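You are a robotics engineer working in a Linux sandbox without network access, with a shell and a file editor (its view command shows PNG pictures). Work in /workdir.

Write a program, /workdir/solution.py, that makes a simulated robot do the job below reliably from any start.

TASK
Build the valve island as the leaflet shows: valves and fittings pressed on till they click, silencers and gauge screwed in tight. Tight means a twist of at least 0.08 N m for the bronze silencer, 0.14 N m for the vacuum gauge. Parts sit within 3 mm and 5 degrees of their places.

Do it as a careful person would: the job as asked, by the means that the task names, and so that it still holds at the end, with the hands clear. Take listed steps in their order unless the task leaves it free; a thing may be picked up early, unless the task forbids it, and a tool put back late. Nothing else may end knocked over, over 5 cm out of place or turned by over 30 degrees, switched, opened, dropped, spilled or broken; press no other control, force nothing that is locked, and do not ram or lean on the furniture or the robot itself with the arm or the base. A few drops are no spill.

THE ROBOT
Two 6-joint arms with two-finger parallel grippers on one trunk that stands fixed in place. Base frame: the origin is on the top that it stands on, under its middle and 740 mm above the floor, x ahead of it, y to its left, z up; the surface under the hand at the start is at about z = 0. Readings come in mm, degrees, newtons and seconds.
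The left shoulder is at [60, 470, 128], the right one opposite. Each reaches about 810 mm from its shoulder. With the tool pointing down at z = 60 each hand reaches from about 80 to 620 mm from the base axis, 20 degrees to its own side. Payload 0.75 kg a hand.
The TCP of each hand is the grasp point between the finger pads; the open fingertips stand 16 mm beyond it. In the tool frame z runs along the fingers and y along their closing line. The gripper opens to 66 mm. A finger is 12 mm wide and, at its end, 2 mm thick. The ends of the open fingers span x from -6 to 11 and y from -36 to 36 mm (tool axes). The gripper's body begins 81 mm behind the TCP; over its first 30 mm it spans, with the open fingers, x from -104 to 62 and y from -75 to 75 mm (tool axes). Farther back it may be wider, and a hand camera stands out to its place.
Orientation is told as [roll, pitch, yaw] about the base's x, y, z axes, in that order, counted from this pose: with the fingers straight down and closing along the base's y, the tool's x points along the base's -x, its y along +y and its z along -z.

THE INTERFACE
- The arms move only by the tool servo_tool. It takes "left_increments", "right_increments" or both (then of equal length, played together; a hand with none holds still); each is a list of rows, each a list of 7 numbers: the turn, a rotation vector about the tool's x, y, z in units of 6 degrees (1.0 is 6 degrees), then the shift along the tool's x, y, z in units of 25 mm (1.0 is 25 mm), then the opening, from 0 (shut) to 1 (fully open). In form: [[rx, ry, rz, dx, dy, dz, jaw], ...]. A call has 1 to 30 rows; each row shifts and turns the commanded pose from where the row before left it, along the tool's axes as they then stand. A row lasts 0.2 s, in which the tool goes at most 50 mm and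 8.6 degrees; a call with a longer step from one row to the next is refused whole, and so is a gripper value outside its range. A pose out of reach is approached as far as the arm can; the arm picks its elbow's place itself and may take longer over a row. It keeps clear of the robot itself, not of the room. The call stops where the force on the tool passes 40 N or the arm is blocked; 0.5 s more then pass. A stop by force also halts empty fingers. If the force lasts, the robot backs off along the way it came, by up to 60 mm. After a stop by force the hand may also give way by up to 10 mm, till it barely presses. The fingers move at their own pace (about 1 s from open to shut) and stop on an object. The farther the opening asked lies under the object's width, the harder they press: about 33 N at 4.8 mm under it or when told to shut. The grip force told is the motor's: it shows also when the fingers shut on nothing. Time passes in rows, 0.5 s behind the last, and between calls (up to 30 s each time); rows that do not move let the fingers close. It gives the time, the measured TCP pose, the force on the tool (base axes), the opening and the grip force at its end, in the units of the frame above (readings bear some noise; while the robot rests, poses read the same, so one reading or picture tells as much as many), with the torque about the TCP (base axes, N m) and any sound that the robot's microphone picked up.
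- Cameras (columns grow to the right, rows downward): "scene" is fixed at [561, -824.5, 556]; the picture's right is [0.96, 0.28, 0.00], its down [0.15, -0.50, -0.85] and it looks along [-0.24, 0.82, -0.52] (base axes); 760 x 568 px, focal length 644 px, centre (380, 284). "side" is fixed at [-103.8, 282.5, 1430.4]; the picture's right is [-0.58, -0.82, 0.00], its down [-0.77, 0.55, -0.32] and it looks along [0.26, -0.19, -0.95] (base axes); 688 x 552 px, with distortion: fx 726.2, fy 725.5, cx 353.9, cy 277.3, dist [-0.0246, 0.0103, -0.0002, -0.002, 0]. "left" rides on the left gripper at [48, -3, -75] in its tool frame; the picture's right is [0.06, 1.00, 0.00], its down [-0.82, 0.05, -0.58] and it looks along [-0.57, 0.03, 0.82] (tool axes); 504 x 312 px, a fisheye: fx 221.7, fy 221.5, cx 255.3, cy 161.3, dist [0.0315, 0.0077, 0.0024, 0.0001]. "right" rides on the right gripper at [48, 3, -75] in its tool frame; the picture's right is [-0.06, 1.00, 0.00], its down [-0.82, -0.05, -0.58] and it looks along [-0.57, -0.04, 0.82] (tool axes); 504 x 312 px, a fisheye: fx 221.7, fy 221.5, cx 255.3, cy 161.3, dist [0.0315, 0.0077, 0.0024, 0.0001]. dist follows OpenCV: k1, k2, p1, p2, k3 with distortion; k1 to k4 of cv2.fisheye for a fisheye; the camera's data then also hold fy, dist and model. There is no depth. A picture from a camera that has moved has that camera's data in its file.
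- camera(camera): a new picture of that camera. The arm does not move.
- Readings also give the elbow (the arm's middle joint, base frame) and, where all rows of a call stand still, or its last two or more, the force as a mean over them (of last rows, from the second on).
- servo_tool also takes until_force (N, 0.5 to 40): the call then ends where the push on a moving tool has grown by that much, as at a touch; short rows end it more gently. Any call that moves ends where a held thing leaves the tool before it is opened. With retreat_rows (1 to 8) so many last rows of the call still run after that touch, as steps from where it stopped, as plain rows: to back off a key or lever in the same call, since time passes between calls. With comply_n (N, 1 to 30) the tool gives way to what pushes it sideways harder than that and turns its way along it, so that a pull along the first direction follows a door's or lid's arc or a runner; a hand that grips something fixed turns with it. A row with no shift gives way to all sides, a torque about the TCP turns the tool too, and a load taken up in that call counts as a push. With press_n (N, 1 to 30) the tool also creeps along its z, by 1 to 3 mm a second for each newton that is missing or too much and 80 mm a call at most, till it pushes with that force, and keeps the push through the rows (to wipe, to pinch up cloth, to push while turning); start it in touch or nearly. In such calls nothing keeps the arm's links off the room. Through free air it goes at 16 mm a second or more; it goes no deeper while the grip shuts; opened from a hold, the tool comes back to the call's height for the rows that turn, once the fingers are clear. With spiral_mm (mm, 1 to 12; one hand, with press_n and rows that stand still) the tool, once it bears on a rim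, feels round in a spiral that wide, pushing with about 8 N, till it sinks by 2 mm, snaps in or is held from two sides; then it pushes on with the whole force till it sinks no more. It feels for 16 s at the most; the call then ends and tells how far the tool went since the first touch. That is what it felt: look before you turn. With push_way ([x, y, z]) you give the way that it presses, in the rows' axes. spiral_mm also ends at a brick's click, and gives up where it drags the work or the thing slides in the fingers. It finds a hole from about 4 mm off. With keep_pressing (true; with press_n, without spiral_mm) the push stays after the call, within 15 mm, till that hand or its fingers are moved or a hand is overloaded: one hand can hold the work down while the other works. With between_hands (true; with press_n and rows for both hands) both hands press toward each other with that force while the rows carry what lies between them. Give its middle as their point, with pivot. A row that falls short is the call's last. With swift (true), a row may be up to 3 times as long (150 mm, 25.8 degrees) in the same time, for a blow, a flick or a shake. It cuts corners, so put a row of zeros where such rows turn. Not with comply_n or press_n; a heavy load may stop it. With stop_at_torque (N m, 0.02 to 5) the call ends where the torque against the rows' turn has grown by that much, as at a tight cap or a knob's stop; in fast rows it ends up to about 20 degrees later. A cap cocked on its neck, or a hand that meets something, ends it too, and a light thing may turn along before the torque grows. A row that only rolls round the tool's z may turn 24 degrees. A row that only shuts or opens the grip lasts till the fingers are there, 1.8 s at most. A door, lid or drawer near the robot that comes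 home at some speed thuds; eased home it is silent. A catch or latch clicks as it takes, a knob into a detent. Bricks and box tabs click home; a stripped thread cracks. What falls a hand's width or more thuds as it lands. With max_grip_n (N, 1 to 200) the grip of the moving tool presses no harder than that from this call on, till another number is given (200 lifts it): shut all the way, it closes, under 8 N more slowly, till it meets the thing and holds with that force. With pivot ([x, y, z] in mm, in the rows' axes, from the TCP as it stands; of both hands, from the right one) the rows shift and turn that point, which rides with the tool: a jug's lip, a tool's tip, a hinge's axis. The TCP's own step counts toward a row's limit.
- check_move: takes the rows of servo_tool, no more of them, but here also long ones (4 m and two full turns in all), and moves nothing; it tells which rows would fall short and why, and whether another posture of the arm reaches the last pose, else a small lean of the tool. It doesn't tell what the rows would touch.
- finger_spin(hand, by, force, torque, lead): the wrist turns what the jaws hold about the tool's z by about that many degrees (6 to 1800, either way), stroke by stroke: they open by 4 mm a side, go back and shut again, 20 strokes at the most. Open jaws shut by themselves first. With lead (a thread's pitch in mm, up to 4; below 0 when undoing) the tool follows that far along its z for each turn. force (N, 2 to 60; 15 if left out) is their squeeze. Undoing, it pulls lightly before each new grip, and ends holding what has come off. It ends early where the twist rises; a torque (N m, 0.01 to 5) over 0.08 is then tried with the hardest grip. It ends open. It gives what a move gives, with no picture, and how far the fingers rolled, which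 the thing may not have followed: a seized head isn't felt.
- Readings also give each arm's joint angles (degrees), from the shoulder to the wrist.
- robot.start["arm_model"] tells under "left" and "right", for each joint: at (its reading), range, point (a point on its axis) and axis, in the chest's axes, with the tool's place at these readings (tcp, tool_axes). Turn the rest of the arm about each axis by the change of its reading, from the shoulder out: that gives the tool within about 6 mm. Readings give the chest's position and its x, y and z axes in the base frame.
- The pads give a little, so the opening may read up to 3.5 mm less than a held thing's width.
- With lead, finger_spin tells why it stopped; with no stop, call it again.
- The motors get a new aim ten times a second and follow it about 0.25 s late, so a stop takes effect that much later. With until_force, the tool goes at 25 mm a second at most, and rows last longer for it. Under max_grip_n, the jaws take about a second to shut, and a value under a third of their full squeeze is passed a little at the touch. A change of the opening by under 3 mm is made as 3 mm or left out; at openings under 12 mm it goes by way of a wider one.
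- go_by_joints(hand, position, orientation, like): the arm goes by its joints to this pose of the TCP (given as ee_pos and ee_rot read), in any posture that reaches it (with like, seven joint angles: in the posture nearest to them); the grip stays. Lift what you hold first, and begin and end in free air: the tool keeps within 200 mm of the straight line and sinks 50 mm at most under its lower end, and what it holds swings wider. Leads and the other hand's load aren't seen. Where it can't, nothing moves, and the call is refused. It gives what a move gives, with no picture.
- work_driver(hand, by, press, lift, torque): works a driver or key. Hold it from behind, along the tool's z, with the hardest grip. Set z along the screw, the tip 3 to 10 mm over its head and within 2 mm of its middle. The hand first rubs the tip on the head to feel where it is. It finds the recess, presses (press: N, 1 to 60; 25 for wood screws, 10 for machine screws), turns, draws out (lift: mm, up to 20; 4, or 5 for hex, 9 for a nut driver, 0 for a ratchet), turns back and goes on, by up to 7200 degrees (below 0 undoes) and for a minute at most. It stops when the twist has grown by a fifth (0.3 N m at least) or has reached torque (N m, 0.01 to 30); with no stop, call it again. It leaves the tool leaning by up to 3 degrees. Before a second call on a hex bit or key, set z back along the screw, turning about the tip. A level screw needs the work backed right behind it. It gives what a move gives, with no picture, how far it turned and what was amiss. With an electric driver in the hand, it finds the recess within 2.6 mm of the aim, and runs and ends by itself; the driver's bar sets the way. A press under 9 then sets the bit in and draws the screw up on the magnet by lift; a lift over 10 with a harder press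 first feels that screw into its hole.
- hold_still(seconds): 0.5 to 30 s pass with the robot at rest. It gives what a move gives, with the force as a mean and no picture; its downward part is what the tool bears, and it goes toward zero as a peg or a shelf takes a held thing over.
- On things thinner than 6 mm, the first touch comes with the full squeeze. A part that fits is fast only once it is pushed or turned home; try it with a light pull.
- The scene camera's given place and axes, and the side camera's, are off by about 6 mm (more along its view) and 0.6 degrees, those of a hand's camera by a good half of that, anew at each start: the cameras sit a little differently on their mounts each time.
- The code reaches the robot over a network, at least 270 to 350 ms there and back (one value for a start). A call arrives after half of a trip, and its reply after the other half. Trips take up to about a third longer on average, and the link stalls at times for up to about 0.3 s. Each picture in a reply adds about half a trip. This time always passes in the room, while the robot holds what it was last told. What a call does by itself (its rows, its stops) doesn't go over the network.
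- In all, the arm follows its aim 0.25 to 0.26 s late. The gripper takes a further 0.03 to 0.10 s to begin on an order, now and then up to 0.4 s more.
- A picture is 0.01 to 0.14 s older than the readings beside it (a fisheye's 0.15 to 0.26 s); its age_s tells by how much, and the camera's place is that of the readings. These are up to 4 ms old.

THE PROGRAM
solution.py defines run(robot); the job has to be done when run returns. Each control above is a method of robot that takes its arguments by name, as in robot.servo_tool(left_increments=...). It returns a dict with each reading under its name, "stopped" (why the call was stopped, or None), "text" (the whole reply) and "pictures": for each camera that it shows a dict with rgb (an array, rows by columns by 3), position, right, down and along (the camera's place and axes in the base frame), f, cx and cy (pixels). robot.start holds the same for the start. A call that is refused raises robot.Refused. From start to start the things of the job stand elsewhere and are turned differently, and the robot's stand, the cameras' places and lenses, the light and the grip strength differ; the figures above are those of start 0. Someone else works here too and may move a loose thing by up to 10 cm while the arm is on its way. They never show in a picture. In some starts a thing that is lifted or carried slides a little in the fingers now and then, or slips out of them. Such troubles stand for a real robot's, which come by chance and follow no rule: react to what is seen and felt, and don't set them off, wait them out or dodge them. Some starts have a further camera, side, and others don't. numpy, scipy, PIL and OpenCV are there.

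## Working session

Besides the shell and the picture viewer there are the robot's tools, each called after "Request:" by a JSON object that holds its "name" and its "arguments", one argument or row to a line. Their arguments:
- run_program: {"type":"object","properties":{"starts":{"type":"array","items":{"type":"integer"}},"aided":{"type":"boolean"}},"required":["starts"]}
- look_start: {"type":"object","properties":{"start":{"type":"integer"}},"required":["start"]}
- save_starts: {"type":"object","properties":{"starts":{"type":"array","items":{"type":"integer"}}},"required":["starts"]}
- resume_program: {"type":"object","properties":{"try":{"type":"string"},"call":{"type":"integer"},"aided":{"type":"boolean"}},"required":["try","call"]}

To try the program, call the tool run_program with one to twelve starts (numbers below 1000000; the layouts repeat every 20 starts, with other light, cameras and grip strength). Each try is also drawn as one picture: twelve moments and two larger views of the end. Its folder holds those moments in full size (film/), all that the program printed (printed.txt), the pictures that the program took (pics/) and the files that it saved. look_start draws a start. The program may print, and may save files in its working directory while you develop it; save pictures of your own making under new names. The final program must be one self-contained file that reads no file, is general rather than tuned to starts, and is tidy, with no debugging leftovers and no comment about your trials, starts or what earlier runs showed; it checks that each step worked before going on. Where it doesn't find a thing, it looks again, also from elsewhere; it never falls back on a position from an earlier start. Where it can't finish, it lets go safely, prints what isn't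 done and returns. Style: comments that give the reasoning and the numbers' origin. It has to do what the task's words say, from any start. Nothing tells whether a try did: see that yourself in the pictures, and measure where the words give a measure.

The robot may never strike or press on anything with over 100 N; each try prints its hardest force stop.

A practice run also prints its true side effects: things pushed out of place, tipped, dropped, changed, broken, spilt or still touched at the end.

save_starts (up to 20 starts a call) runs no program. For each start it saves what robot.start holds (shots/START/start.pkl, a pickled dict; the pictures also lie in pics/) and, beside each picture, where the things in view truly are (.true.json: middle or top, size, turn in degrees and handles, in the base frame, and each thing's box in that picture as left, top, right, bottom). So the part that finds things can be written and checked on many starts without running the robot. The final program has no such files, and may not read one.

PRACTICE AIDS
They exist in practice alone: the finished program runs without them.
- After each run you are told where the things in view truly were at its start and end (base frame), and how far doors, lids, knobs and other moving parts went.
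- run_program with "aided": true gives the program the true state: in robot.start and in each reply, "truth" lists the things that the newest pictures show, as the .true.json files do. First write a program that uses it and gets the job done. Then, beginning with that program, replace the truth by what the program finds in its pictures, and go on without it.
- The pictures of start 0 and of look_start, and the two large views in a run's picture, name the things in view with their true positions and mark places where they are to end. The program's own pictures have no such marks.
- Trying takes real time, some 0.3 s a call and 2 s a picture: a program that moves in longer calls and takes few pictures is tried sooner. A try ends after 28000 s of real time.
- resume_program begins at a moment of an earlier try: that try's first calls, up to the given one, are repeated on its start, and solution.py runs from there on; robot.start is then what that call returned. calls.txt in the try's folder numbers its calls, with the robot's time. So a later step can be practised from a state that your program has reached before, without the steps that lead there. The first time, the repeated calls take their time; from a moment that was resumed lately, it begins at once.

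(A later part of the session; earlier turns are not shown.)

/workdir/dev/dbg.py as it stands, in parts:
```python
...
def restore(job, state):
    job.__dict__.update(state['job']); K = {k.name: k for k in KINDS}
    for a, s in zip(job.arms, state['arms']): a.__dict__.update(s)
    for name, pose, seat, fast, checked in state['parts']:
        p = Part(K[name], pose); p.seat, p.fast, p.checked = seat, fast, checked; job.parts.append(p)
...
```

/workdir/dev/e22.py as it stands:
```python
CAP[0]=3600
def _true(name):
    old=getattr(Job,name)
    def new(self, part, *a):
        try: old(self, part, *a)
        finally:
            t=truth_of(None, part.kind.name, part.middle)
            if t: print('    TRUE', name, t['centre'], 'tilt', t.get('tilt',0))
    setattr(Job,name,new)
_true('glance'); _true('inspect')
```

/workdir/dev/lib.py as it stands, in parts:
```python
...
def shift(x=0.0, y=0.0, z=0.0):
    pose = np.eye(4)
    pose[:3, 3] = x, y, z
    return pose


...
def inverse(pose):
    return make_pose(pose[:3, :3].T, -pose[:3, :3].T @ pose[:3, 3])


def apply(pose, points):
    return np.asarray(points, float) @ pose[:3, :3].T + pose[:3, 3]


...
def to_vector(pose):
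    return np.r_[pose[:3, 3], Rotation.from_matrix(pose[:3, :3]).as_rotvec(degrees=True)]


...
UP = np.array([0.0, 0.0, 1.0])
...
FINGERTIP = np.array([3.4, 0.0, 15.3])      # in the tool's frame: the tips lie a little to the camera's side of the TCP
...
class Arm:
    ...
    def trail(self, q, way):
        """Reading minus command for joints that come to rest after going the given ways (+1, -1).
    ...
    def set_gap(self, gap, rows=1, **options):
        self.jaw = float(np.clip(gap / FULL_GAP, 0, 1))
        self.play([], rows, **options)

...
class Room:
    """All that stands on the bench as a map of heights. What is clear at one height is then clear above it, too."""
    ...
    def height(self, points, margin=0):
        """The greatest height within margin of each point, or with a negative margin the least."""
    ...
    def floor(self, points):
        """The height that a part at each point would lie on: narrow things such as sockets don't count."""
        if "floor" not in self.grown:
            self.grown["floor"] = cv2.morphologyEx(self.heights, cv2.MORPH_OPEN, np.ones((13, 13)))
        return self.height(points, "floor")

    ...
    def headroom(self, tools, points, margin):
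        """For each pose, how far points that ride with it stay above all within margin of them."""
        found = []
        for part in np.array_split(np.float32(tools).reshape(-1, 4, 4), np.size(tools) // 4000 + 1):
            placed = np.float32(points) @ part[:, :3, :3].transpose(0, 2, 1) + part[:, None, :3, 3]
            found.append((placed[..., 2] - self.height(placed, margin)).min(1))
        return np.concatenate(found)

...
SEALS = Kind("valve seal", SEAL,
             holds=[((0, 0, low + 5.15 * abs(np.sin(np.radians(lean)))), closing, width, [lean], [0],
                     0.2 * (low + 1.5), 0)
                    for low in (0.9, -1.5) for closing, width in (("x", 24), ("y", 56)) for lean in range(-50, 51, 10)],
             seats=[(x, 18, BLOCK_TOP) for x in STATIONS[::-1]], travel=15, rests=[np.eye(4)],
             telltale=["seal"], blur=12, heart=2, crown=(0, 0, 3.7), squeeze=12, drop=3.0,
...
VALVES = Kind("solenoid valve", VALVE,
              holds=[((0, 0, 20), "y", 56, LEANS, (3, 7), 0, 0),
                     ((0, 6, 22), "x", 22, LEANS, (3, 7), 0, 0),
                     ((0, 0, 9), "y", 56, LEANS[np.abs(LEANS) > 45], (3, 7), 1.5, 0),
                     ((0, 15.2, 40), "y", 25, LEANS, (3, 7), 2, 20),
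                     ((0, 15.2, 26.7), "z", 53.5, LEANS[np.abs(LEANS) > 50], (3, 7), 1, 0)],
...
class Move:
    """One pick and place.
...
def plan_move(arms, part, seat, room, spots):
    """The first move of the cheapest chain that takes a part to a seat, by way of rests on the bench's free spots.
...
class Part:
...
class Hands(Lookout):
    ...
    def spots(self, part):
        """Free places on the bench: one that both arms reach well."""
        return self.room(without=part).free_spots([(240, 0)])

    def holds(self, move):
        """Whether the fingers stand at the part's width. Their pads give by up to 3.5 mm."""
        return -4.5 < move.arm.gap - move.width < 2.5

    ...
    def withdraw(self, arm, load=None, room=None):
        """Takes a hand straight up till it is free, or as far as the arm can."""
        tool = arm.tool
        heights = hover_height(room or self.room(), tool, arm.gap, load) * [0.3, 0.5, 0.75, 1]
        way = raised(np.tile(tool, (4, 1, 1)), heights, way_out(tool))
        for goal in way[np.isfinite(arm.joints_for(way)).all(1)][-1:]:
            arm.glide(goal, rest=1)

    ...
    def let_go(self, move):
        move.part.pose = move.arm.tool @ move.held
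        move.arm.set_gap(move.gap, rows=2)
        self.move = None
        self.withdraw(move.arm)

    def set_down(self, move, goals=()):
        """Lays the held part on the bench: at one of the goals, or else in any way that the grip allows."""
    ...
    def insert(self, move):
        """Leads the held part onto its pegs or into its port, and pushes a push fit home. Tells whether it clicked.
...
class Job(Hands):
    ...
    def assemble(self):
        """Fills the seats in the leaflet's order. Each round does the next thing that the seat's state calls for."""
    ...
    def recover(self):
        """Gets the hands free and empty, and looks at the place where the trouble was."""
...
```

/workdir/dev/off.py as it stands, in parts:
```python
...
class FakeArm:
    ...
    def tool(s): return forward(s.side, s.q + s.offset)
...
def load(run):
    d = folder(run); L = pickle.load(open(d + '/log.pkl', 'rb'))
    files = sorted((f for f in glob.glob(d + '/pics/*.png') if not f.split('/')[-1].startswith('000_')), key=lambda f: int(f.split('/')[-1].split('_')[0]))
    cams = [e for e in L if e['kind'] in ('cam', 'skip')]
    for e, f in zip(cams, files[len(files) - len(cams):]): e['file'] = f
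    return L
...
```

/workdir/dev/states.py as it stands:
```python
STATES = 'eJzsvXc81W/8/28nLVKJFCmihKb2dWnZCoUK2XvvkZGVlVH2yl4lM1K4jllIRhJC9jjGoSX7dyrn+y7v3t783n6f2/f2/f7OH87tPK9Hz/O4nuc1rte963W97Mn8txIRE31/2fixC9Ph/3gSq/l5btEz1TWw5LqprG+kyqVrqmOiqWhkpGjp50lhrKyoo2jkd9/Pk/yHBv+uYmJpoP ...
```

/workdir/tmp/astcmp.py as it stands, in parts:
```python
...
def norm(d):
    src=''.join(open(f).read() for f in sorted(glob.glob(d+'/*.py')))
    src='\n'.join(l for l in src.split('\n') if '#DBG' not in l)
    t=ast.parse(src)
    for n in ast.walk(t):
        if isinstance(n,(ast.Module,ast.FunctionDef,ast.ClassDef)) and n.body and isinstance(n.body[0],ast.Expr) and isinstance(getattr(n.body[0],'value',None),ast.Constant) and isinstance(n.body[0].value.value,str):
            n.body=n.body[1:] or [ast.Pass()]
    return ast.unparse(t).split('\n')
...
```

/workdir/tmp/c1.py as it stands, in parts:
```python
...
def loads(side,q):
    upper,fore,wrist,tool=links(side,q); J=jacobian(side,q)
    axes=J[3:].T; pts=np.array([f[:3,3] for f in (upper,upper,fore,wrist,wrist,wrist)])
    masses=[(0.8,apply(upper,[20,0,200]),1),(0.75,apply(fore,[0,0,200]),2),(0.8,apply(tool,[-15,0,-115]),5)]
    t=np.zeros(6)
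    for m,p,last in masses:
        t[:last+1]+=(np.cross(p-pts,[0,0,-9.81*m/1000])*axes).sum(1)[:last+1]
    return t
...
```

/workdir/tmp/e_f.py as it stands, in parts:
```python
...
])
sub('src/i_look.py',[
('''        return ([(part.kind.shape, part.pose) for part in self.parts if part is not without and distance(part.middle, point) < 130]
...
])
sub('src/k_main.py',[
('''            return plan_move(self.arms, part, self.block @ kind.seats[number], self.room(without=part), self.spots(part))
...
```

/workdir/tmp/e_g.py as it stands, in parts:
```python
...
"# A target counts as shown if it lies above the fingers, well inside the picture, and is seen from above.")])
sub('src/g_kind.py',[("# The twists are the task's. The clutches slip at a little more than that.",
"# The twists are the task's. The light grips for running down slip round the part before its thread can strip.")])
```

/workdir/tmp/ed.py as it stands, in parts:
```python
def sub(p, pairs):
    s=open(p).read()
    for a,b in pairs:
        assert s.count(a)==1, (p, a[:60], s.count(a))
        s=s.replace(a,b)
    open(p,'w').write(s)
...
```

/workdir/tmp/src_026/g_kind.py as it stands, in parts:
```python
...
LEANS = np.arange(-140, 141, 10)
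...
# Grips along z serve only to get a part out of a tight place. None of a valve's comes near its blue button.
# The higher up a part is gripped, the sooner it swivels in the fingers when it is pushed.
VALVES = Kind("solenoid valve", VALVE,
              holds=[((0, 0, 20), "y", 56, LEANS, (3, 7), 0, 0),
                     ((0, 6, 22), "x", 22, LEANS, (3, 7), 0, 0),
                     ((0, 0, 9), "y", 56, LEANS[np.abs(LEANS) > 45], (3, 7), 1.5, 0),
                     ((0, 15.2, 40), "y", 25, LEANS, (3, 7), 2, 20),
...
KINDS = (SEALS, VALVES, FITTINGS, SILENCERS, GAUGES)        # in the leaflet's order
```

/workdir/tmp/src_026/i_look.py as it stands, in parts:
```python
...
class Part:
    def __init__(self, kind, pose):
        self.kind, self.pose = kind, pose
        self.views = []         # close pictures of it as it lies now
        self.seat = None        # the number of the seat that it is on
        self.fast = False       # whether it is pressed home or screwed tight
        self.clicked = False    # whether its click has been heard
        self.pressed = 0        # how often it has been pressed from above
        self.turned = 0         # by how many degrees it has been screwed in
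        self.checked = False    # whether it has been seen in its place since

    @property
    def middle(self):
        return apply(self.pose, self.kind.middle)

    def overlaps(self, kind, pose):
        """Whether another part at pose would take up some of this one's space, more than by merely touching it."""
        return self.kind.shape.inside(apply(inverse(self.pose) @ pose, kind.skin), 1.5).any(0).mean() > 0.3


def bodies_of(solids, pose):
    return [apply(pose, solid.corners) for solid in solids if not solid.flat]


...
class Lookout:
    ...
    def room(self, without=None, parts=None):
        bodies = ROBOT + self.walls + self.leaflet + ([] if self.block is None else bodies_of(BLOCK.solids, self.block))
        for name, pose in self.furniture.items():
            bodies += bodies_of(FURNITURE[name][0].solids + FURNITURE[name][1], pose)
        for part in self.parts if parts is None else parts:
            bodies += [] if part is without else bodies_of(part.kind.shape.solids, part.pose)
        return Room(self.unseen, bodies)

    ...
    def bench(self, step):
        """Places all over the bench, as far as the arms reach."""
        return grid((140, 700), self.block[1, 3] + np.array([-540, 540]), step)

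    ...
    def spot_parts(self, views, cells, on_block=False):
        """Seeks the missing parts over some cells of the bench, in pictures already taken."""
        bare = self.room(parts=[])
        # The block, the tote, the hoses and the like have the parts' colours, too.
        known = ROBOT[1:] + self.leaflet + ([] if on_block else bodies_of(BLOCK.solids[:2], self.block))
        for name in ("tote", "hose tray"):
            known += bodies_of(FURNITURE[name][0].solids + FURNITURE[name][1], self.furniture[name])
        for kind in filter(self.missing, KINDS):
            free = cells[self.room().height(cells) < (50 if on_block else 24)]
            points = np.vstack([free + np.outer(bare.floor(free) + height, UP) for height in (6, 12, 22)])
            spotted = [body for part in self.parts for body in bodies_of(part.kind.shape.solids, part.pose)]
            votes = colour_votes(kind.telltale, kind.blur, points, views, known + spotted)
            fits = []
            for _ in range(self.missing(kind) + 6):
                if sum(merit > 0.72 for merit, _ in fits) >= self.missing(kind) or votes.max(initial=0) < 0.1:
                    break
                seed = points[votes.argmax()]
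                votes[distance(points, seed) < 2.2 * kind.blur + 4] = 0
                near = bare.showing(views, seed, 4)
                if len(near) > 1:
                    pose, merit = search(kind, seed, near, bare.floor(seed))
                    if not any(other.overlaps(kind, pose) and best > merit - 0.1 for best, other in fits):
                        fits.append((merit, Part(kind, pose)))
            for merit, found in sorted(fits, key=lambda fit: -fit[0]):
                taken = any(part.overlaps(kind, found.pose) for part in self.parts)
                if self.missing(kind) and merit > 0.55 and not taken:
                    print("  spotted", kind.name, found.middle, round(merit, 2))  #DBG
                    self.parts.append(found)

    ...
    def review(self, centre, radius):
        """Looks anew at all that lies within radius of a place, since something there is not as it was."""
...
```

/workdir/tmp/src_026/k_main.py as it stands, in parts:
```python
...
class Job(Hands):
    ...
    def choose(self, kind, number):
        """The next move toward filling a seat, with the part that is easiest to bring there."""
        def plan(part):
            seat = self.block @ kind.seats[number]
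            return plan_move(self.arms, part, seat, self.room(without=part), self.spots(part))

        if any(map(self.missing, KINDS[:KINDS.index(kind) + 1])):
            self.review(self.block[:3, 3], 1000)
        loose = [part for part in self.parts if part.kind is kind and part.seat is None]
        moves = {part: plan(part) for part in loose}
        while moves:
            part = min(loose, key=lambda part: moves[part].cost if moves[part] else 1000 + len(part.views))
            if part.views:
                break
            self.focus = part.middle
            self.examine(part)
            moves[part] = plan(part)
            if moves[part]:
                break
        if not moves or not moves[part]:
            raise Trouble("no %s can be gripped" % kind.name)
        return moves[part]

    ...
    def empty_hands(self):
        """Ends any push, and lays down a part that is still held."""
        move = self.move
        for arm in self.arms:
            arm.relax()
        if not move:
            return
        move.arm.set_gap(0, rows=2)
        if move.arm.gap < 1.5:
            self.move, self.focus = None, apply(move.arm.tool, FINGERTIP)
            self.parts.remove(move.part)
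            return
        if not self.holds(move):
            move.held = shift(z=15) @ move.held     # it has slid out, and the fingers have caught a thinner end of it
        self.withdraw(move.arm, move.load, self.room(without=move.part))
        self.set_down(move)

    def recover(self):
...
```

View /workdir/tmp/sheet_a.png

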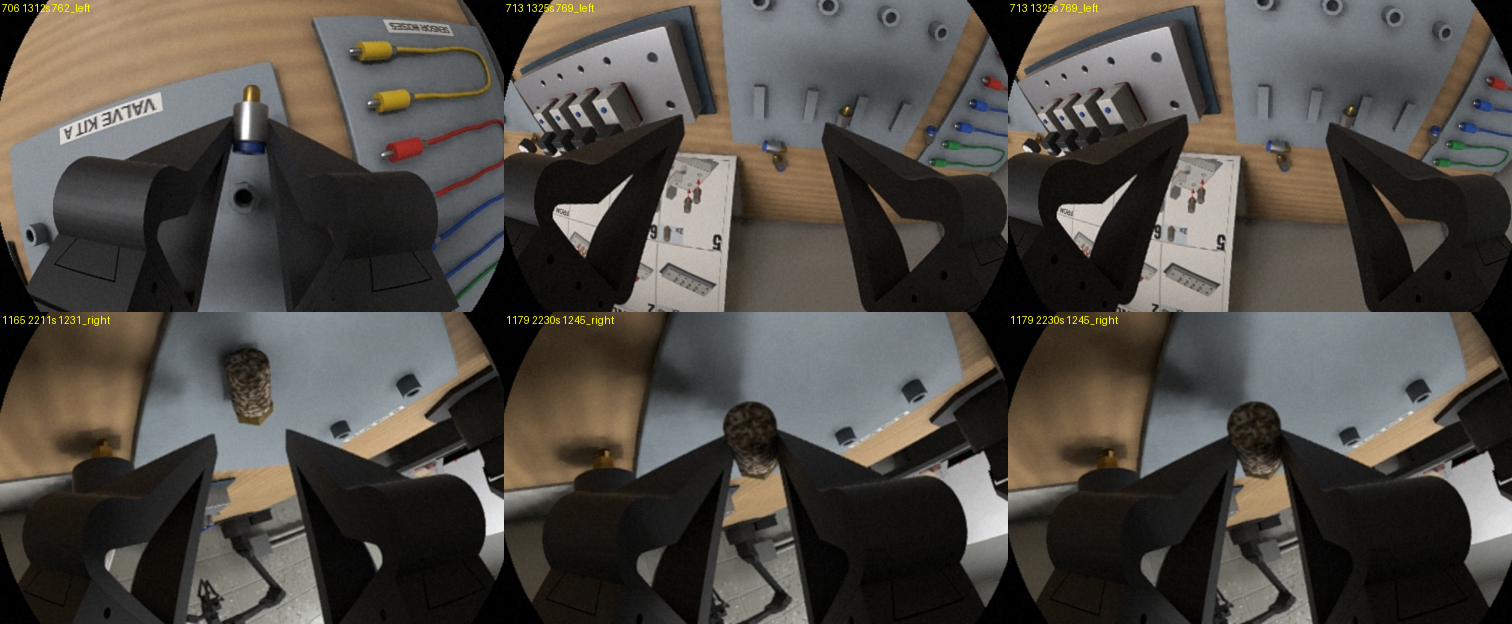

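View /workdir/tmp/sheet_b.png

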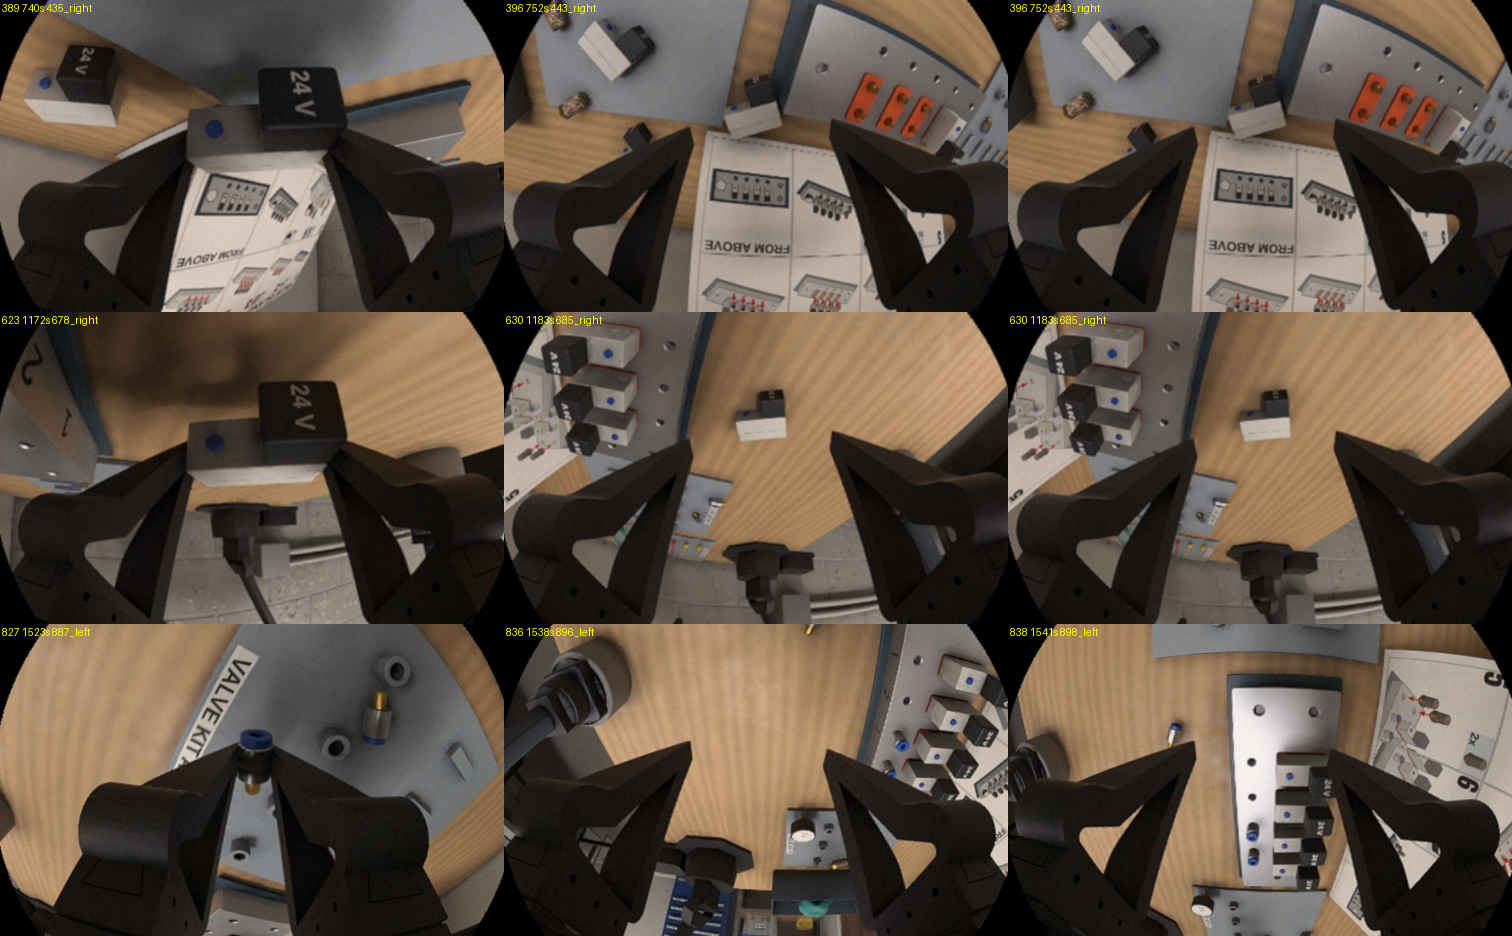

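```bash
cd /workdir && cat > tmp/e_i.py <<'EOF'
import sys; sys.path.insert(0, 'tmp')
from ed import sub
sub('src/k_main.py', [
('''        move.arm.set_gap(0, rows=2)
        if move.arm.gap < 1.5:
            self.move, self.focus = None, apply(move.arm.tool, FINGERTIP)
            self.parts.remove(move.part)
            return
        if not self.holds(move):
            move.held = shift(z=15) @ move.held     # it has slid out, and the fingers have caught a thinner end of it
        self.withdraw(move.arm, move.load, self.room(without=move.part))
        self.set_down(move)
''', '''        arm, room = move.arm, self.room(without=move.part)
        arm.set_gap(0, rows=2)
        if not self.holds(move):
            self.focus = apply(arm.tool, FINGERTIP)
            # Where the part was low, it is still there, and the fingers may have shut on what is under it.
            if room.headroom(arm.tool, move.load, 0)[0] < 12:
                self.let_go(move)
                return
            if arm.gap < 1.5:
                self.move = None
                self.parts.remove(move.part)
                return
            move.held = shift(z=15) @ move.held     # it has slid out, and the fingers have caught a thinner end of it
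        self.withdraw(arm, move.load, room)
        self.set_down(move)
'''),
('''        """The next move toward filling a seat, with the part that is easiest to bring there."""
        def plan(part):
            seat = self.block @ kind.seats[number]
            return plan_move(self.arms, part, seat, self.room(without=part), self.spots(part))

        if any(map(self.missing, KINDS[:KINDS.index(kind) + 1])):
            self.review(self.block[:3, 3], 1000)
        loose = [part for part in self.parts if part.kind is kind and part.seat is None]
''', '''        """The next move toward filling a seat, with the part that is easiest to bring there.

        A loose part that lies over the seat comes first. If it is of another kind, it only goes to the bench.
        """
        def plan(part):
            goal = seat if part.kind is kind else None
            return plan_move(self.arms, part, goal, self.room(without=part), self.spots(part))

        if any(map(self.missing, KINDS[:KINDS.index(kind) + 1])):
            self.review(self.block[:3, 3], 1000)
        seat, loose = self.block @ kind.seats[number], [part for part in self.parts if part.seat is None]
        loose = ([part for part in loose if Room(0, part.bodies).height(apply(seat, kind.skin)).any()]
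                 or [part for part in loose if part.kind is kind])
'''),
])
sub('src/i_look.py', [
('''    def overlaps(self, kind, pose):
''', '''    @property
    def bodies(self):
        return bodies_of(self.kind.shape.solids, self.pose)

    def overlaps(self, kind, pose):
'''),
('''            bodies += [] if part is without else bodies_of(part.kind.shape.solids, part.pose)
''', '''            bodies += [] if part is without else part.bodies
'''),
('''        for kind in filter(self.missing, KINDS):
            free = cells[self.room().height(cells) < (50 if on_block else 24)]
            points = np.vstack([free + np.outer(bare.floor(free) + height, UP) for height in (6, 12, 22)])
            spotted = [body for part in self.parts for body in bodies_of(part.kind.shape.solids, part.pose)]
''', '''        for kind in filter(self.missing, KINDS):
            free = cells[self.room().height(cells) < (55 if on_block else 24)]
            # How high over its floor a part's heart may be. On the block, it may stand on the pegs' tips.
            heights = (6, 12, 22, 36) if on_block else (6, 12, 22)
            points = np.vstack([free + np.outer(bare.floor(free) + height, UP) for height in heights])
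            spotted = [body for part in self.parts for body in part.bodies]
'''),
])
sub('src/g_kind.py', [
('''LEANS[np.abs(LEANS) > 45], (3, 7), 1.5, 0),''', '''LEANS[np.abs(LEANS) > 45], (3, 7), 1.5, 12),'''),
('''# The higher up a part is gripped, the sooner it swivels in the fingers when it is pushed.
''', '''# When a part is pushed, it swivels in a grip that is high up, and a grip that is low down slides off its foot.
'''),
])
EOF
python tmp/e_i.py && diff -r src tmp/src_026 | head -120; cat tmp/plan.py; cat dev/mkresume.py; cat build.sh; sed -n 100,194p src/c_model.py
```

```text
diff -r src/g_kind.py tmp/src_026/g_kind.py
77c77
< # When a part is pushed, it swivels in a grip that is high up, and a grip that is low down slides off its foot.
---
> # The higher up a part is gripped, the sooner it swivels in the fingers when it is pushed.
81c81
<                      ((0, 0, 9), "y", 56, LEANS[np.abs(LEANS) > 45], (3, 7), 1.5, 12),
---
>                      ((0, 0, 9), "y", 56, LEANS[np.abs(LEANS) > 45], (3, 7), 1.5, 0),
diff -r src/i_look.py tmp/src_026/i_look.py
20,23d19
<     @property
<     def bodies(self):
<         return bodies_of(self.kind.shape.solids, self.pose)
< 
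74c70
<             bodies += [] if part is without else part.bodies
---
>             bodies += [] if part is without else bodies_of(part.kind.shape.solids, part.pose)
241,245c237,239
<             free = cells[self.room().height(cells) < (55 if on_block else 24)]
<             # How high over its floor a part's heart may be. On the block, it may stand on the pegs' tips.
<             heights = (6, 12, 22, 36) if on_block else (6, 12, 22)
<             points = np.vstack([free + np.outer(bare.floor(free) + height, UP) for height in heights])
<             spotted = [body for part in self.parts for body in part.bodies]
---
>             free = cells[self.room().height(cells) < (50 if on_block else 24)]
>             points = np.vstack([free + np.outer(bare.floor(free) + height, UP) for height in (6, 12, 22)])
>             spotted = [body for part in self.parts for body in bodies_of(part.kind.shape.solids, part.pose)]
diff -r src/k_main.py tmp/src_026/k_main.py
57,60c57
<         """The next move toward filling a seat, with the part that is easiest to bring there.
< 
<         A loose part that lies over the seat comes first. If it is of another kind, it only goes to the bench.
<         """
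---
>         """The next move toward filling a seat, with the part that is easiest to bring there."""
62,63c59,60
<             goal = seat if part.kind is kind else None
<             return plan_move(self.arms, part, goal, self.room(without=part), self.spots(part))
---
>             seat = self.block @ kind.seats[number]
>             return plan_move(self.arms, part, seat, self.room(without=part), self.spots(part))
67,69c64
<         seat, loose = self.block @ kind.seats[number], [part for part in self.parts if part.seat is None]
<         loose = ([part for part in loose if Room(0, part.bodies).height(apply(seat, kind.skin)).any()]
<                  or [part for part in loose if part.kind is kind])
---
>         loose = [part for part in self.parts if part.kind is kind and part.seat is None]
292,293c287,291
<         arm, room = move.arm, self.room(without=move.part)
<         arm.set_gap(0, rows=2)
---
>         move.arm.set_gap(0, rows=2)
>         if move.arm.gap < 1.5:
>             self.move, self.focus = None, apply(move.arm.tool, FINGERTIP)
>             self.parts.remove(move.part)
>             return
295,303d292
<             self.focus = apply(arm.tool, FINGERTIP)
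<             # Where the part was low, it is still there, and the fingers may have shut on what is under it.
<             if room.headroom(arm.tool, move.load, 0)[0] < 12:
<                 self.let_go(move)
<                 return
<             if arm.gap < 1.5:
<                 self.move = None
<                 self.parts.remove(move.part)
<                 return
305c294
<         self.withdraw(arm, move.load, room)
---
>         self.withdraw(move.arm, move.load, self.room(without=move.part))
import sys; sys.path.insert(0,'dev')
from off import *
import base64, zlib, lib
exec(open('dev/states.py').read()); S=pickle.loads(zlib.decompress(base64.b64decode(STATES)))
K={k.name:k for k in KINDS}
class A(FakeArm):
    joints_for=Arm.joints_for
def job_of(n):
    st=S[n]; j=Job.__new__(Job); j.__dict__.update(st['job']); j.move=None
    j.arms=[]
    for side,s in zip(('left','right'),st['arms']):
        a=A(side,s['mount'],s['offset'],s['mount']); a.failures=[]; a.q=a.joints_for(shift(280,-SIGN[side]*440,230)@FINGERS_DOWN); a.gap=66; j.arms.append(a)
    j.parts=[Part(K[n],p) for n,p,*_ in st['parts']]
    return j
def sim(n):
    j=job_of(n); out=[]; t=time.time()
    for kind in KINDS:
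        for number in range(len(kind.seats)):
            for hop in range(4):
                loose=[p for p in j.parts if p.kind is kind and p.seat is None]
                moves=[m for m in (plan_move(j.arms,p,j.block@kind.seats[number],j.room(without=p),j.spots(p)) for p in loose) if m]
                if not moves: out.append('\n   NONE %s %s\n'%(kind.name,[p.middle for p in loose])); loose and j.parts.remove(loose[0]); break
                m=min(moves,key=lambda m:m.cost); a,b=m.part.pose@inverse(m.held),m.goal@inverse(m.held)
                room=j.room(); arm=m.arm
                try:
                    q=arm.joints_for(raised(a,hover_height(room,a,m.gap)[0]+5,way_out(a))); room.route(arm,q,[66,m.gap],None); arm.q=q
                    room=j.room(without=m.part); q=arm.joints_for(raised(b,hover_height(room,b,m.width,m.load,kind.travel+18 if m.to_seat else 20)[0])); room.route(arm,q,[m.width],m.load); arm.q=q
                except Trouble as e: out.append('<%s>'%e)
                if kind is not SEALS or not m.to_seat or m.cost>12: out.append('%s%d%s%s %.0f(%d/%d)'%(kind.name.split()[-1][0],number,arm.side[0].upper(),'' if m.to_seat else '*',m.cost,*np.degrees(np.arccos(np.clip([-a[2,2],-b[2,2]],-1,1))).round()))
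                m.part.pose=m.goal
                if m.to_seat: m.part.seat=number; break
    print(n,'%.0fs'%(time.time()-t),' '.join(out),flush=True)
if __name__=='__main__':
    for n in map(int,sys.argv[1:]): sim(n)
# usage: mkresume.py RUN CALL -> dev/resume.py (state noted at that call)
import sys; sys.path.insert(0,'/workdir/dev')
from off import *
import base64, zlib
L=load(sys.argv[1]); e=[e for e in L if e['kind']=='state' and e['call']==int(sys.argv[2])][-1]
open('/workdir/dev/resume.py','w').write('RESUME = %r\n'%base64.b64encode(zlib.compress(pickle.dumps(e['state']))).decode())
#!/bin/bash
# usage: build.sh [dev files...]   (without dev files the lines marked #DBG are left out)
cd /workdir; cat src/*.py > dev/lib.py
if [ $# -gt 0 ]; then cat src/*.py "$@" > solution.py; else cat src/*.py | grep -v '#DBG' > solution.py; fi
python3 -c "import ast;ast.parse(open('solution.py').read())"
        for i, solid in enumerate(self.solids):
            if not solid.flat:
                rate = (eye - points) @ solid.normals.T + 1e-9
                cross = (solid.depths - 0.15 - points @ solid.normals.T) / rate
                entry, leaving = np.where(rate < 0, cross, 0).max(1), np.where(rate > 0, cross, 1).min(1)
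                inside = entry.clip(0) < leaving.clip(None, 1)
                hidden |= inside if owner is None else inside & (owner != i)
        return hidden

    def seen_from(self, eye):
        """The indices of the edge points that show from eye."""
        a, b = (((eye - self.points) * face).sum(1) > 0 for face in (self.face_a, self.face_b))
        end_on = np.abs((unit(eye - self.points) * self.tangents).sum(1)) > 0.96
        shown = np.flatnonzero(np.where(self.flat, b, (a != b) | (a & b & self.crease)) & ~end_on)
        return shown[~self.hides(self.points[shown], eye, self.owner[shown])]


# The manifold block, measured in pictures from all sides. Its x runs along it toward the robot's right, its y away
# from the robot, and z = 0 is the bench.
BLOCK_TOP = 35.0
STATIONS = (-66.0, -22.0, 22.0, 66.0)
FITTING_ROW, THICK_ROW, THIN_ROW = -36.0, 2.0, 34.0
SILENCER_PORTS, GAUGE_PORT = ((-122.0, 28.0), (-122.0, -28.0)), (122.0, 0.0)
BLOCK = Shape([box(-159.4, 159.4, -64.7, 64.7, 2.8, 7.3, "plate"), box(-145, 145, -55, 55, 7.3, BLOCK_TOP, "metal")]
              + [rod(4.15, BLOCK_TOP, 48.8, "brass", x, THICK_ROW, 14) for x in STATIONS]
              + [rod(2.8, BLOCK_TOP, 48.8, "brass", x, THIN_ROW, 12) for x in STATIONS]
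              + [mark(4.3, BLOCK_TOP, x, FITTING_ROW) for x in STATIONS]
              + [mark(5.1, BLOCK_TOP, x, y) for x, y in (*SILENCER_PORTS, GAUGE_PORT)], 2.0)

# The parts, measured in close views. Each has z up as it is fitted, and its origin in the face that it is seated on.
SEAL = Shape([rounded_plate(12, 28, 4.4, 3.7, "seal")] + [mark(5.15, z, 0, y) for y in (-16, 16) for z in (0, 3.7)])
VALVE = Shape([box(-10.8, 10.8, -27.9, 27.9, 0, 30, "white"), box(-10.5, 10.5, 2.8, 27.6, 30, 53.5, "black"),
               rod(3.4, 30, 32.3, "blue", 0, -16, 10), mark(5.8, 0, 0, -16), mark(3.8, 0, 0, 16)])
FITTING = Shape([rod(3.75, -9.3, 0, "brass"), rod(7.9, 0, 17, "metal"), rod(7, 17, 20.8, "blue"), mark(3, 20.8)], 1.2)
SILENCER = Shape([rod(4.4, -8, 0, "brass"), rod(11.6, 0, 8, "brass", sides=6), rod(9.6, 8, 37.8, "bronze")])
GAUGE = Shape([rod(4.3, -7.8, 0, "brass"), rod(8.05, 0, 13.8, "brass", sides=6), rod(20.7, 13.8, 34, "black", sides=36),
               mark(18.8, 34, colour="white")])


def tray(radius, bore, places):
    """A kit's tray with its row of sockets, in a frame that is turned like the block's."""
    sockets = [solid for x in places for solid in (rod(radius, 8, 21.5, "tray", x, -50), mark(bore, 21.5, x, -50))]
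    return Shape([box(-119.5, 119.5, -129.5, 129.5, 0, 8, "tray")] + sockets, 3.0)


# What else stands on the bench, in a row with the block: the shape that shows, what stands on that (the bars under
# the seals, the cloth, the hoses), and about how far to the block's left it is to be sought.
FURNITURE = {
    "tote": (Shape([rounded_plate(105, 149.5, 8, 90, "tote")], 4.0), [box(-85, 85, -130, 130, 0, 115, "tote")], -580),
    "right tray": (tray(9.3, 5.6, (-75, -10, 70)), [], -315),
    "left tray": (tray(8, 4.6, (-84, -28, 28, 84)),
                  [box(x - 5, x + 5, 35, 85, 8, 16, "tray") for x in (-84, -28, 28, 84)], 315),
    "hose tray": (Shape([box(-108, 108, -154.5, 154.5, 0, 7, "tray")], 4.0),
                  [box(-100, 100, -140, 145, 0, 22, "tray")], 580),
}

# The leaflet's board, with its origin in the middle of its lower edge. It leans back to 60 degrees.
LEAFLET = Shape([box(-211.5, 211.5, 0, 302, 0.01, 0.02, "white")], 6.0)
LEAFLET_LEAN = shift(z=4) @ rot_z(-90) @ rot_x(60)


def slabs(*sections):
    """The corners of a body that is given by rectangles (z, x0, x1, y0, y1)."""
    return np.array([(x, y, z) for z, x0, x1, y0, y1 in sections for x in (x0, x1) for y in (y0, y1)], float)


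def skin(corners, spacing):
    """Points about spacing apart all over the convex hull of some corners."""
    points = [corners]
    for a, b, c in corners[ConvexHull(corners).simplices]:
        n = int(2 * max(np.linalg.norm(b - a), np.linalg.norm(c - a), np.linalg.norm(c - b)) / spacing) + 1
        i, j = np.tril_indices(n + 1)
        points.append(a + np.outer(n - i, b - a) / n + np.outer(j, c - a) / n)
    points = np.vstack(points)
    return np.vstack([corners, points[np.unique(np.round(points / spacing), axis=0, return_index=True)[1]]])


# The gripper in the tool's frame, measured with the hand cameras. A finger's y counts from half the opening; the
# fingers are wedges that meet at their tips.
FINGER = [slabs((15.5, -1.7, 8.6, 0, 2), (-20, -15, 15.5, 3.7, 19), (-37, -21.5, 18.5, 5.4, 26)),
          slabs((-37, -21.5, 19, 5.4, 26), (-43, -23.5, 25.5, 6, 28.5), (-50, -25, 27, 6.7, 28.5),
                (-58, -25, 23, 7.5, 29)),
          slabs((-57, -25, 19, 7.5, 29), (-80, -25, 19, 7.5, 40))]
FINGER_EDGES = (((7.0, 0.08, 15.2), (-0.2, 0.08, 15.4), 8), ((-2.6, 0.33, 13.0), (-24.1, 6.3, -45.5), 24),
                ((8.5, 2.95, 13.1), (15.15, 17.75, -20.5), 20))       # from, to, number of points
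HAND = [slabs((-78, -33, 27, -73, 73), (-105, -33, 27, -73, 73)),                                   # rail
        slabs((-68, 52, 54, -12, 12), (-80, 27, 63, -12, 12), (-93, 27, 50, -12, 12)),              # camera
        slabs((-94, -105, -103, -22, 22), (-116, -115, -35, -22, 22), (-136, -80, -35, -22, 22)),   # bracket
        slabs((-100, -42, 20, -25, 25), (-140, -42, 42, -42, 42), (-228, -36, 36, -36, 36))]        # wrist
FINGER_SKIN = np.vstack([skin(corners, spacing) for corners, spacing in zip(FINGER, (4, 6, 8))])
HAND_SKIN = np.vstack([skin(corners, spacing) for corners, spacing in zip(HAND, (10, 8, 10, 18))])


def both_fingers(points, gap):
    return [(points + [0, gap / 2, 0]) * [1, side, 1] for side in (-1, 1)]
```

```bash
cd /workdir && cat > dev/e30.py <<'EOF'
Job.assemble = lambda self: None
Job.finish = lambda self: None
EOF
./build.sh dev/dbg.py dev/e30.py && (python - <<'EOF'
import sys; sys.path.insert(0,'dev')
import pickle,zlib,base64
exec(open('dev/states.py').read()); print(sorted(pickle.loads(zlib.decompress(base64.b64decode(STATES)))))
EOF
)
```

```text
[0, 4, 9, 21, 22, 23, 24, 25, 26, 27, 28, 29, 30, 31, 32, 33, 34, 36, 37, 38, 39]
```

Request:
{"name": "run_program", "arguments": {
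  "starts": [95],
  "aided": true
}}

```text
start 95: the program ran to its end; ended at 271 s after 133 calls; force stops 0; side effects: none; picture: runs/029_start95/film.png
truly, at the start (base frame, mm): manifold block middle [412.0, -75.0, 25.0], turned -88.0 degrees; valve seal middle [430.0, 333.0, 18.0], turned -90.0 degrees; valve seal middle [430.0, 277.0, 18.0], turned -90.0 degrees; valve seal middle [430.0, 221.0, 18.0], turned -90.0 degrees; valve seal middle [430.0, 165.0, 18.0], turned -90.0 degrees; solenoid valve middle [466.0, -326.0, 19.0], turned -39.0 degrees; push-in fitting middle [351.0, 381.0, 10.0], turned 72.0 degrees; solenoid valve middle [239.0, -469.0, 19.0], turned 180.0 degrees; push-in fitting middle [376.0, 332.0, 16.0], turned -55.0 degrees; solenoid valve middle [287.0, -296.0, 19.0], turned -53.0 degrees; push-in fitting middle [244.0, 241.0, 16.0], turned 93.0 degrees; solenoid valve middle [495.0, -390.0, 19.0], turned 28.0 degrees; push-in fitting middle [539.0, 252.0, 8.0], turned -131.0 degrees; bronze silencer middle [263.0, -352.0, 18.0], turned -14.0 degrees; bronze silencer middle [355.0, -292.0, 18.0], turned -27.0 degrees; vacuum gauge middle [372.0, -479.0, 29.0], turned 106.0 degrees
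truly, at the end (base frame, mm): manifold block middle [412.0, -75.0, 25.0], turned -88.0 degrees; valve seal middle [430.0, 333.0, 18.0], turned -90.0 degrees; valve seal middle [430.0, 277.0, 18.0], turned -90.0 degrees; valve seal middle [430.0, 221.0, 18.0], turned -90.0 degrees; valve seal middle [430.0, 165.0, 18.0], turned -90.0 degrees; solenoid valve middle [466.0, -326.0, 19.0], turned -39.0 degrees; push-in fitting middle [351.0, 381.0, 10.0], turned 72.0 degrees; solenoid valve middle [239.0, -469.0, 19.0], turned 180.0 degrees; push-in fitting middle [376.0, 332.0, 16.0], turned -55.0 degrees; solenoid valve middle [287.0, -296.0, 19.0], turned -53.0 degrees; push-in fitting middle [244.0, 241.0, 16.0], turned 93.0 degrees; solenoid valve middle [495.0, -390.0, 19.0], turned 28.0 degrees; push-in fitting middle [539.0, 252.0, 8.0], turned -131.0 degrees; bronze silencer middle [263.0, -352.0, 18.0], turned -14.0 degrees; bronze silencer middle [355.0, -292.0, 18.0], turned -27.0 degrees; vacuum gauge middle [372.0, -479.0, 29.0], turned 106.0 degrees
```

```bash
cd /workdir && python - <<'EOF'
import sys; sys.path.insert(0,'dev')
from off import *
L=load('029_start95'); print([e['call'] for e in L if e['kind']=='state'])
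EOF
python dev/mkresume.py 029_start95 133 && cat > dev/e31.py <<'EOF'
HELD = True
def build(self):
    restore(self, pickle.loads(zlib.decompress(base64.b64decode(RESUME))))
    truth = self.arms[0].robot.camera(camera='scene')['truth']
    for a in self.arms:
        a.command, a.way, a.jaw = a.q - a.trail(a.q, np.zeros(6)), np.zeros(6), 0.0 if a.gap < 50 else 1.0
    near = lambda p: any(t['name'] == p.kind.name and np.linalg.norm(np.subtract(t['centre'], p.middle)) < 15 for t in truth)
    print('dropped', [(p.kind.name, p.middle) for p in self.parts if not near(p)])
    self.parts = [p for p in self.parts if near(p) and p.kind is not SEALS]
    for kind, n in ((SEALS, 4), (VALVES, 1)):
        for i in range(n):
            p = Part(kind, self.block @ kind.seats[i]); p.seat, p.fast, p.checked = i, True, True; self.parts.append(p)
    seat, arm = self.block @ VALVES.seats[1], self.arms[1]
    self.focus = seat[:3, 3]
    if HELD:
        low = [g for g in VALVES.grips if abs(apply(g, FINGERTIP)[2] - 7) < 4]
        g = max(low, key=lambda g: ((seat @ g)[:3, :3] * arm.tool[:3, :3]).sum())
        p = Part(VALVES, shift(300, -300) @ np.eye(4)); self.parts.append(p)
        self.move = Move(p, arm, 56, 66, inverse(g), seat, True, 0)
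        print('held off seat', to_vector(inverse(seat) @ arm.tool @ inverse(g)), 'gap', arm.gap, 'headroom', self.room(without=p).headroom(arm.tool, self.move.load, 0))
    self.recover()
    print([(p.kind.name, p.middle, p.seat) for p in self.parts if p.kind is VALVES])
    self.is_done = lambda kind, number, old=self.is_done: KINDS.index(kind) > 1 or number > 2 or old(kind, number)
    self.assemble()
Job.build = build
EOF
./build.sh dev/dbg.py dev/e22.py dev/resume.py dev/e31.py; grep -n "robot" dev/dbg.py | head
```

```text
[133]
15:    o = self.robot.camera(camera=self.side); pic = o['pictures'][self.side]; CALLS[0] += 1
45:def init(self, robot):
47:    pics = robot.start.setdefault('pictures', {})
49:        if h not in pics: pics[h] = robot.camera(camera=h)['pictures'][h]; note('skip'); CALLS[0] += 1
50:    _init(self, robot); ARMS[:] = self.arms
51:    note('start', start={k: v for k, v in robot.start.items() if k != 'pictures'}, pics={h: {k: v for k, v in p.items() if k != 'rgb'} for h, p in pics.items()})
56:        key = np.r_[self.robot.start['left_ee_pos'], self.robot.start['right_ee_pos']]
67:def run(robot):
68:    try: run2(robot)
```

Request:
{"name": "resume_program", "arguments": {
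  "try": "026_start95",
  "call": 494,
  "aided": true
}}

```text
start 95: the program ran to its end; ended at 3601 s after 1302 calls; force stops 1, the hardest at 40 N; side effects: none; picture: runs/030_start95/film.png
truly, at the start (base frame, mm): manifold block middle [412.0, -75.0, 25.0], turned -88.0 degrees; valve seal middle [430.0, 333.0, 18.0], turned -90.0 degrees; valve seal middle [430.0, 277.0, 18.0], turned -90.0 degrees; valve seal middle [430.0, 221.0, 18.0], turned -90.0 degrees; valve seal middle [430.0, 165.0, 18.0], turned -90.0 degrees; solenoid valve middle [466.0, -326.0, 19.0], turned -39.0 degrees; push-in fitting middle [351.0, 381.0, 10.0], turned 72.0 degrees; solenoid valve middle [239.0, -469.0, 19.0], turned 180.0 degrees; push-in fitting middle [376.0, 332.0, 16.0], turned -55.0 degrees; solenoid valve middle [287.0, -296.0, 19.0], turned -53.0 degrees; push-in fitting middle [244.0, 241.0, 16.0], turned 93.0 degrees; solenoid valve middle [495.0, -390.0, 19.0], turned 28.0 degrees; push-in fitting middle [539.0, 252.0, 8.0], turned -131.0 degrees; bronze silencer middle [263.0, -352.0, 18.0], turned -14.0 degrees; bronze silencer middle [355.0, -292.0, 18.0], turned -27.0 degrees; vacuum gauge middle [372.0, -479.0, 29.0], turned 106.0 degrees
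truly, at the end (base frame, mm): manifold block middle [412.0, -75.0, 25.0], turned -88.0 degrees; valve seal middle [433.0, -141.0, 37.0], turned -88.0 degrees; valve seal middle [428.0, -9.0, 37.0], turned 91.0 degrees; valve seal middle [430.0, -53.0, 37.0], turned -88.0 degrees; valve seal middle [431.0, -97.0, 37.0], turned -88.0 degrees; solenoid valve middle [434.0, -90.0, 62.0], turned -90.0 degrees; push-in fitting middle [351.0, 381.0, 10.0], turned 69.0 degrees; solenoid valve middle [428.0, -9.0, 66.0], turned -87.0 degrees; push-in fitting middle [376.0, 331.0, 16.0], turned -55.0 degrees; solenoid valve middle [435.0, -153.0, 57.0], turned 95.0 degrees; push-in fitting middle [244.0, 241.0, 16.0], turned 97.0 degrees; solenoid valve middle [429.0, -52.0, 66.0], turned -88.0 degrees; push-in fitting middle [539.0, 252.0, 8.0], turned -131.0 degrees; bronze silencer middle [261.0, -352.0, 18.0], turned -16.0 degrees; bronze silencer middle [355.0, -292.0, 18.0], turned -27.0 degrees; vacuum gauge middle [372.0, -479.0, 29.0], turned 106.0 degrees
```

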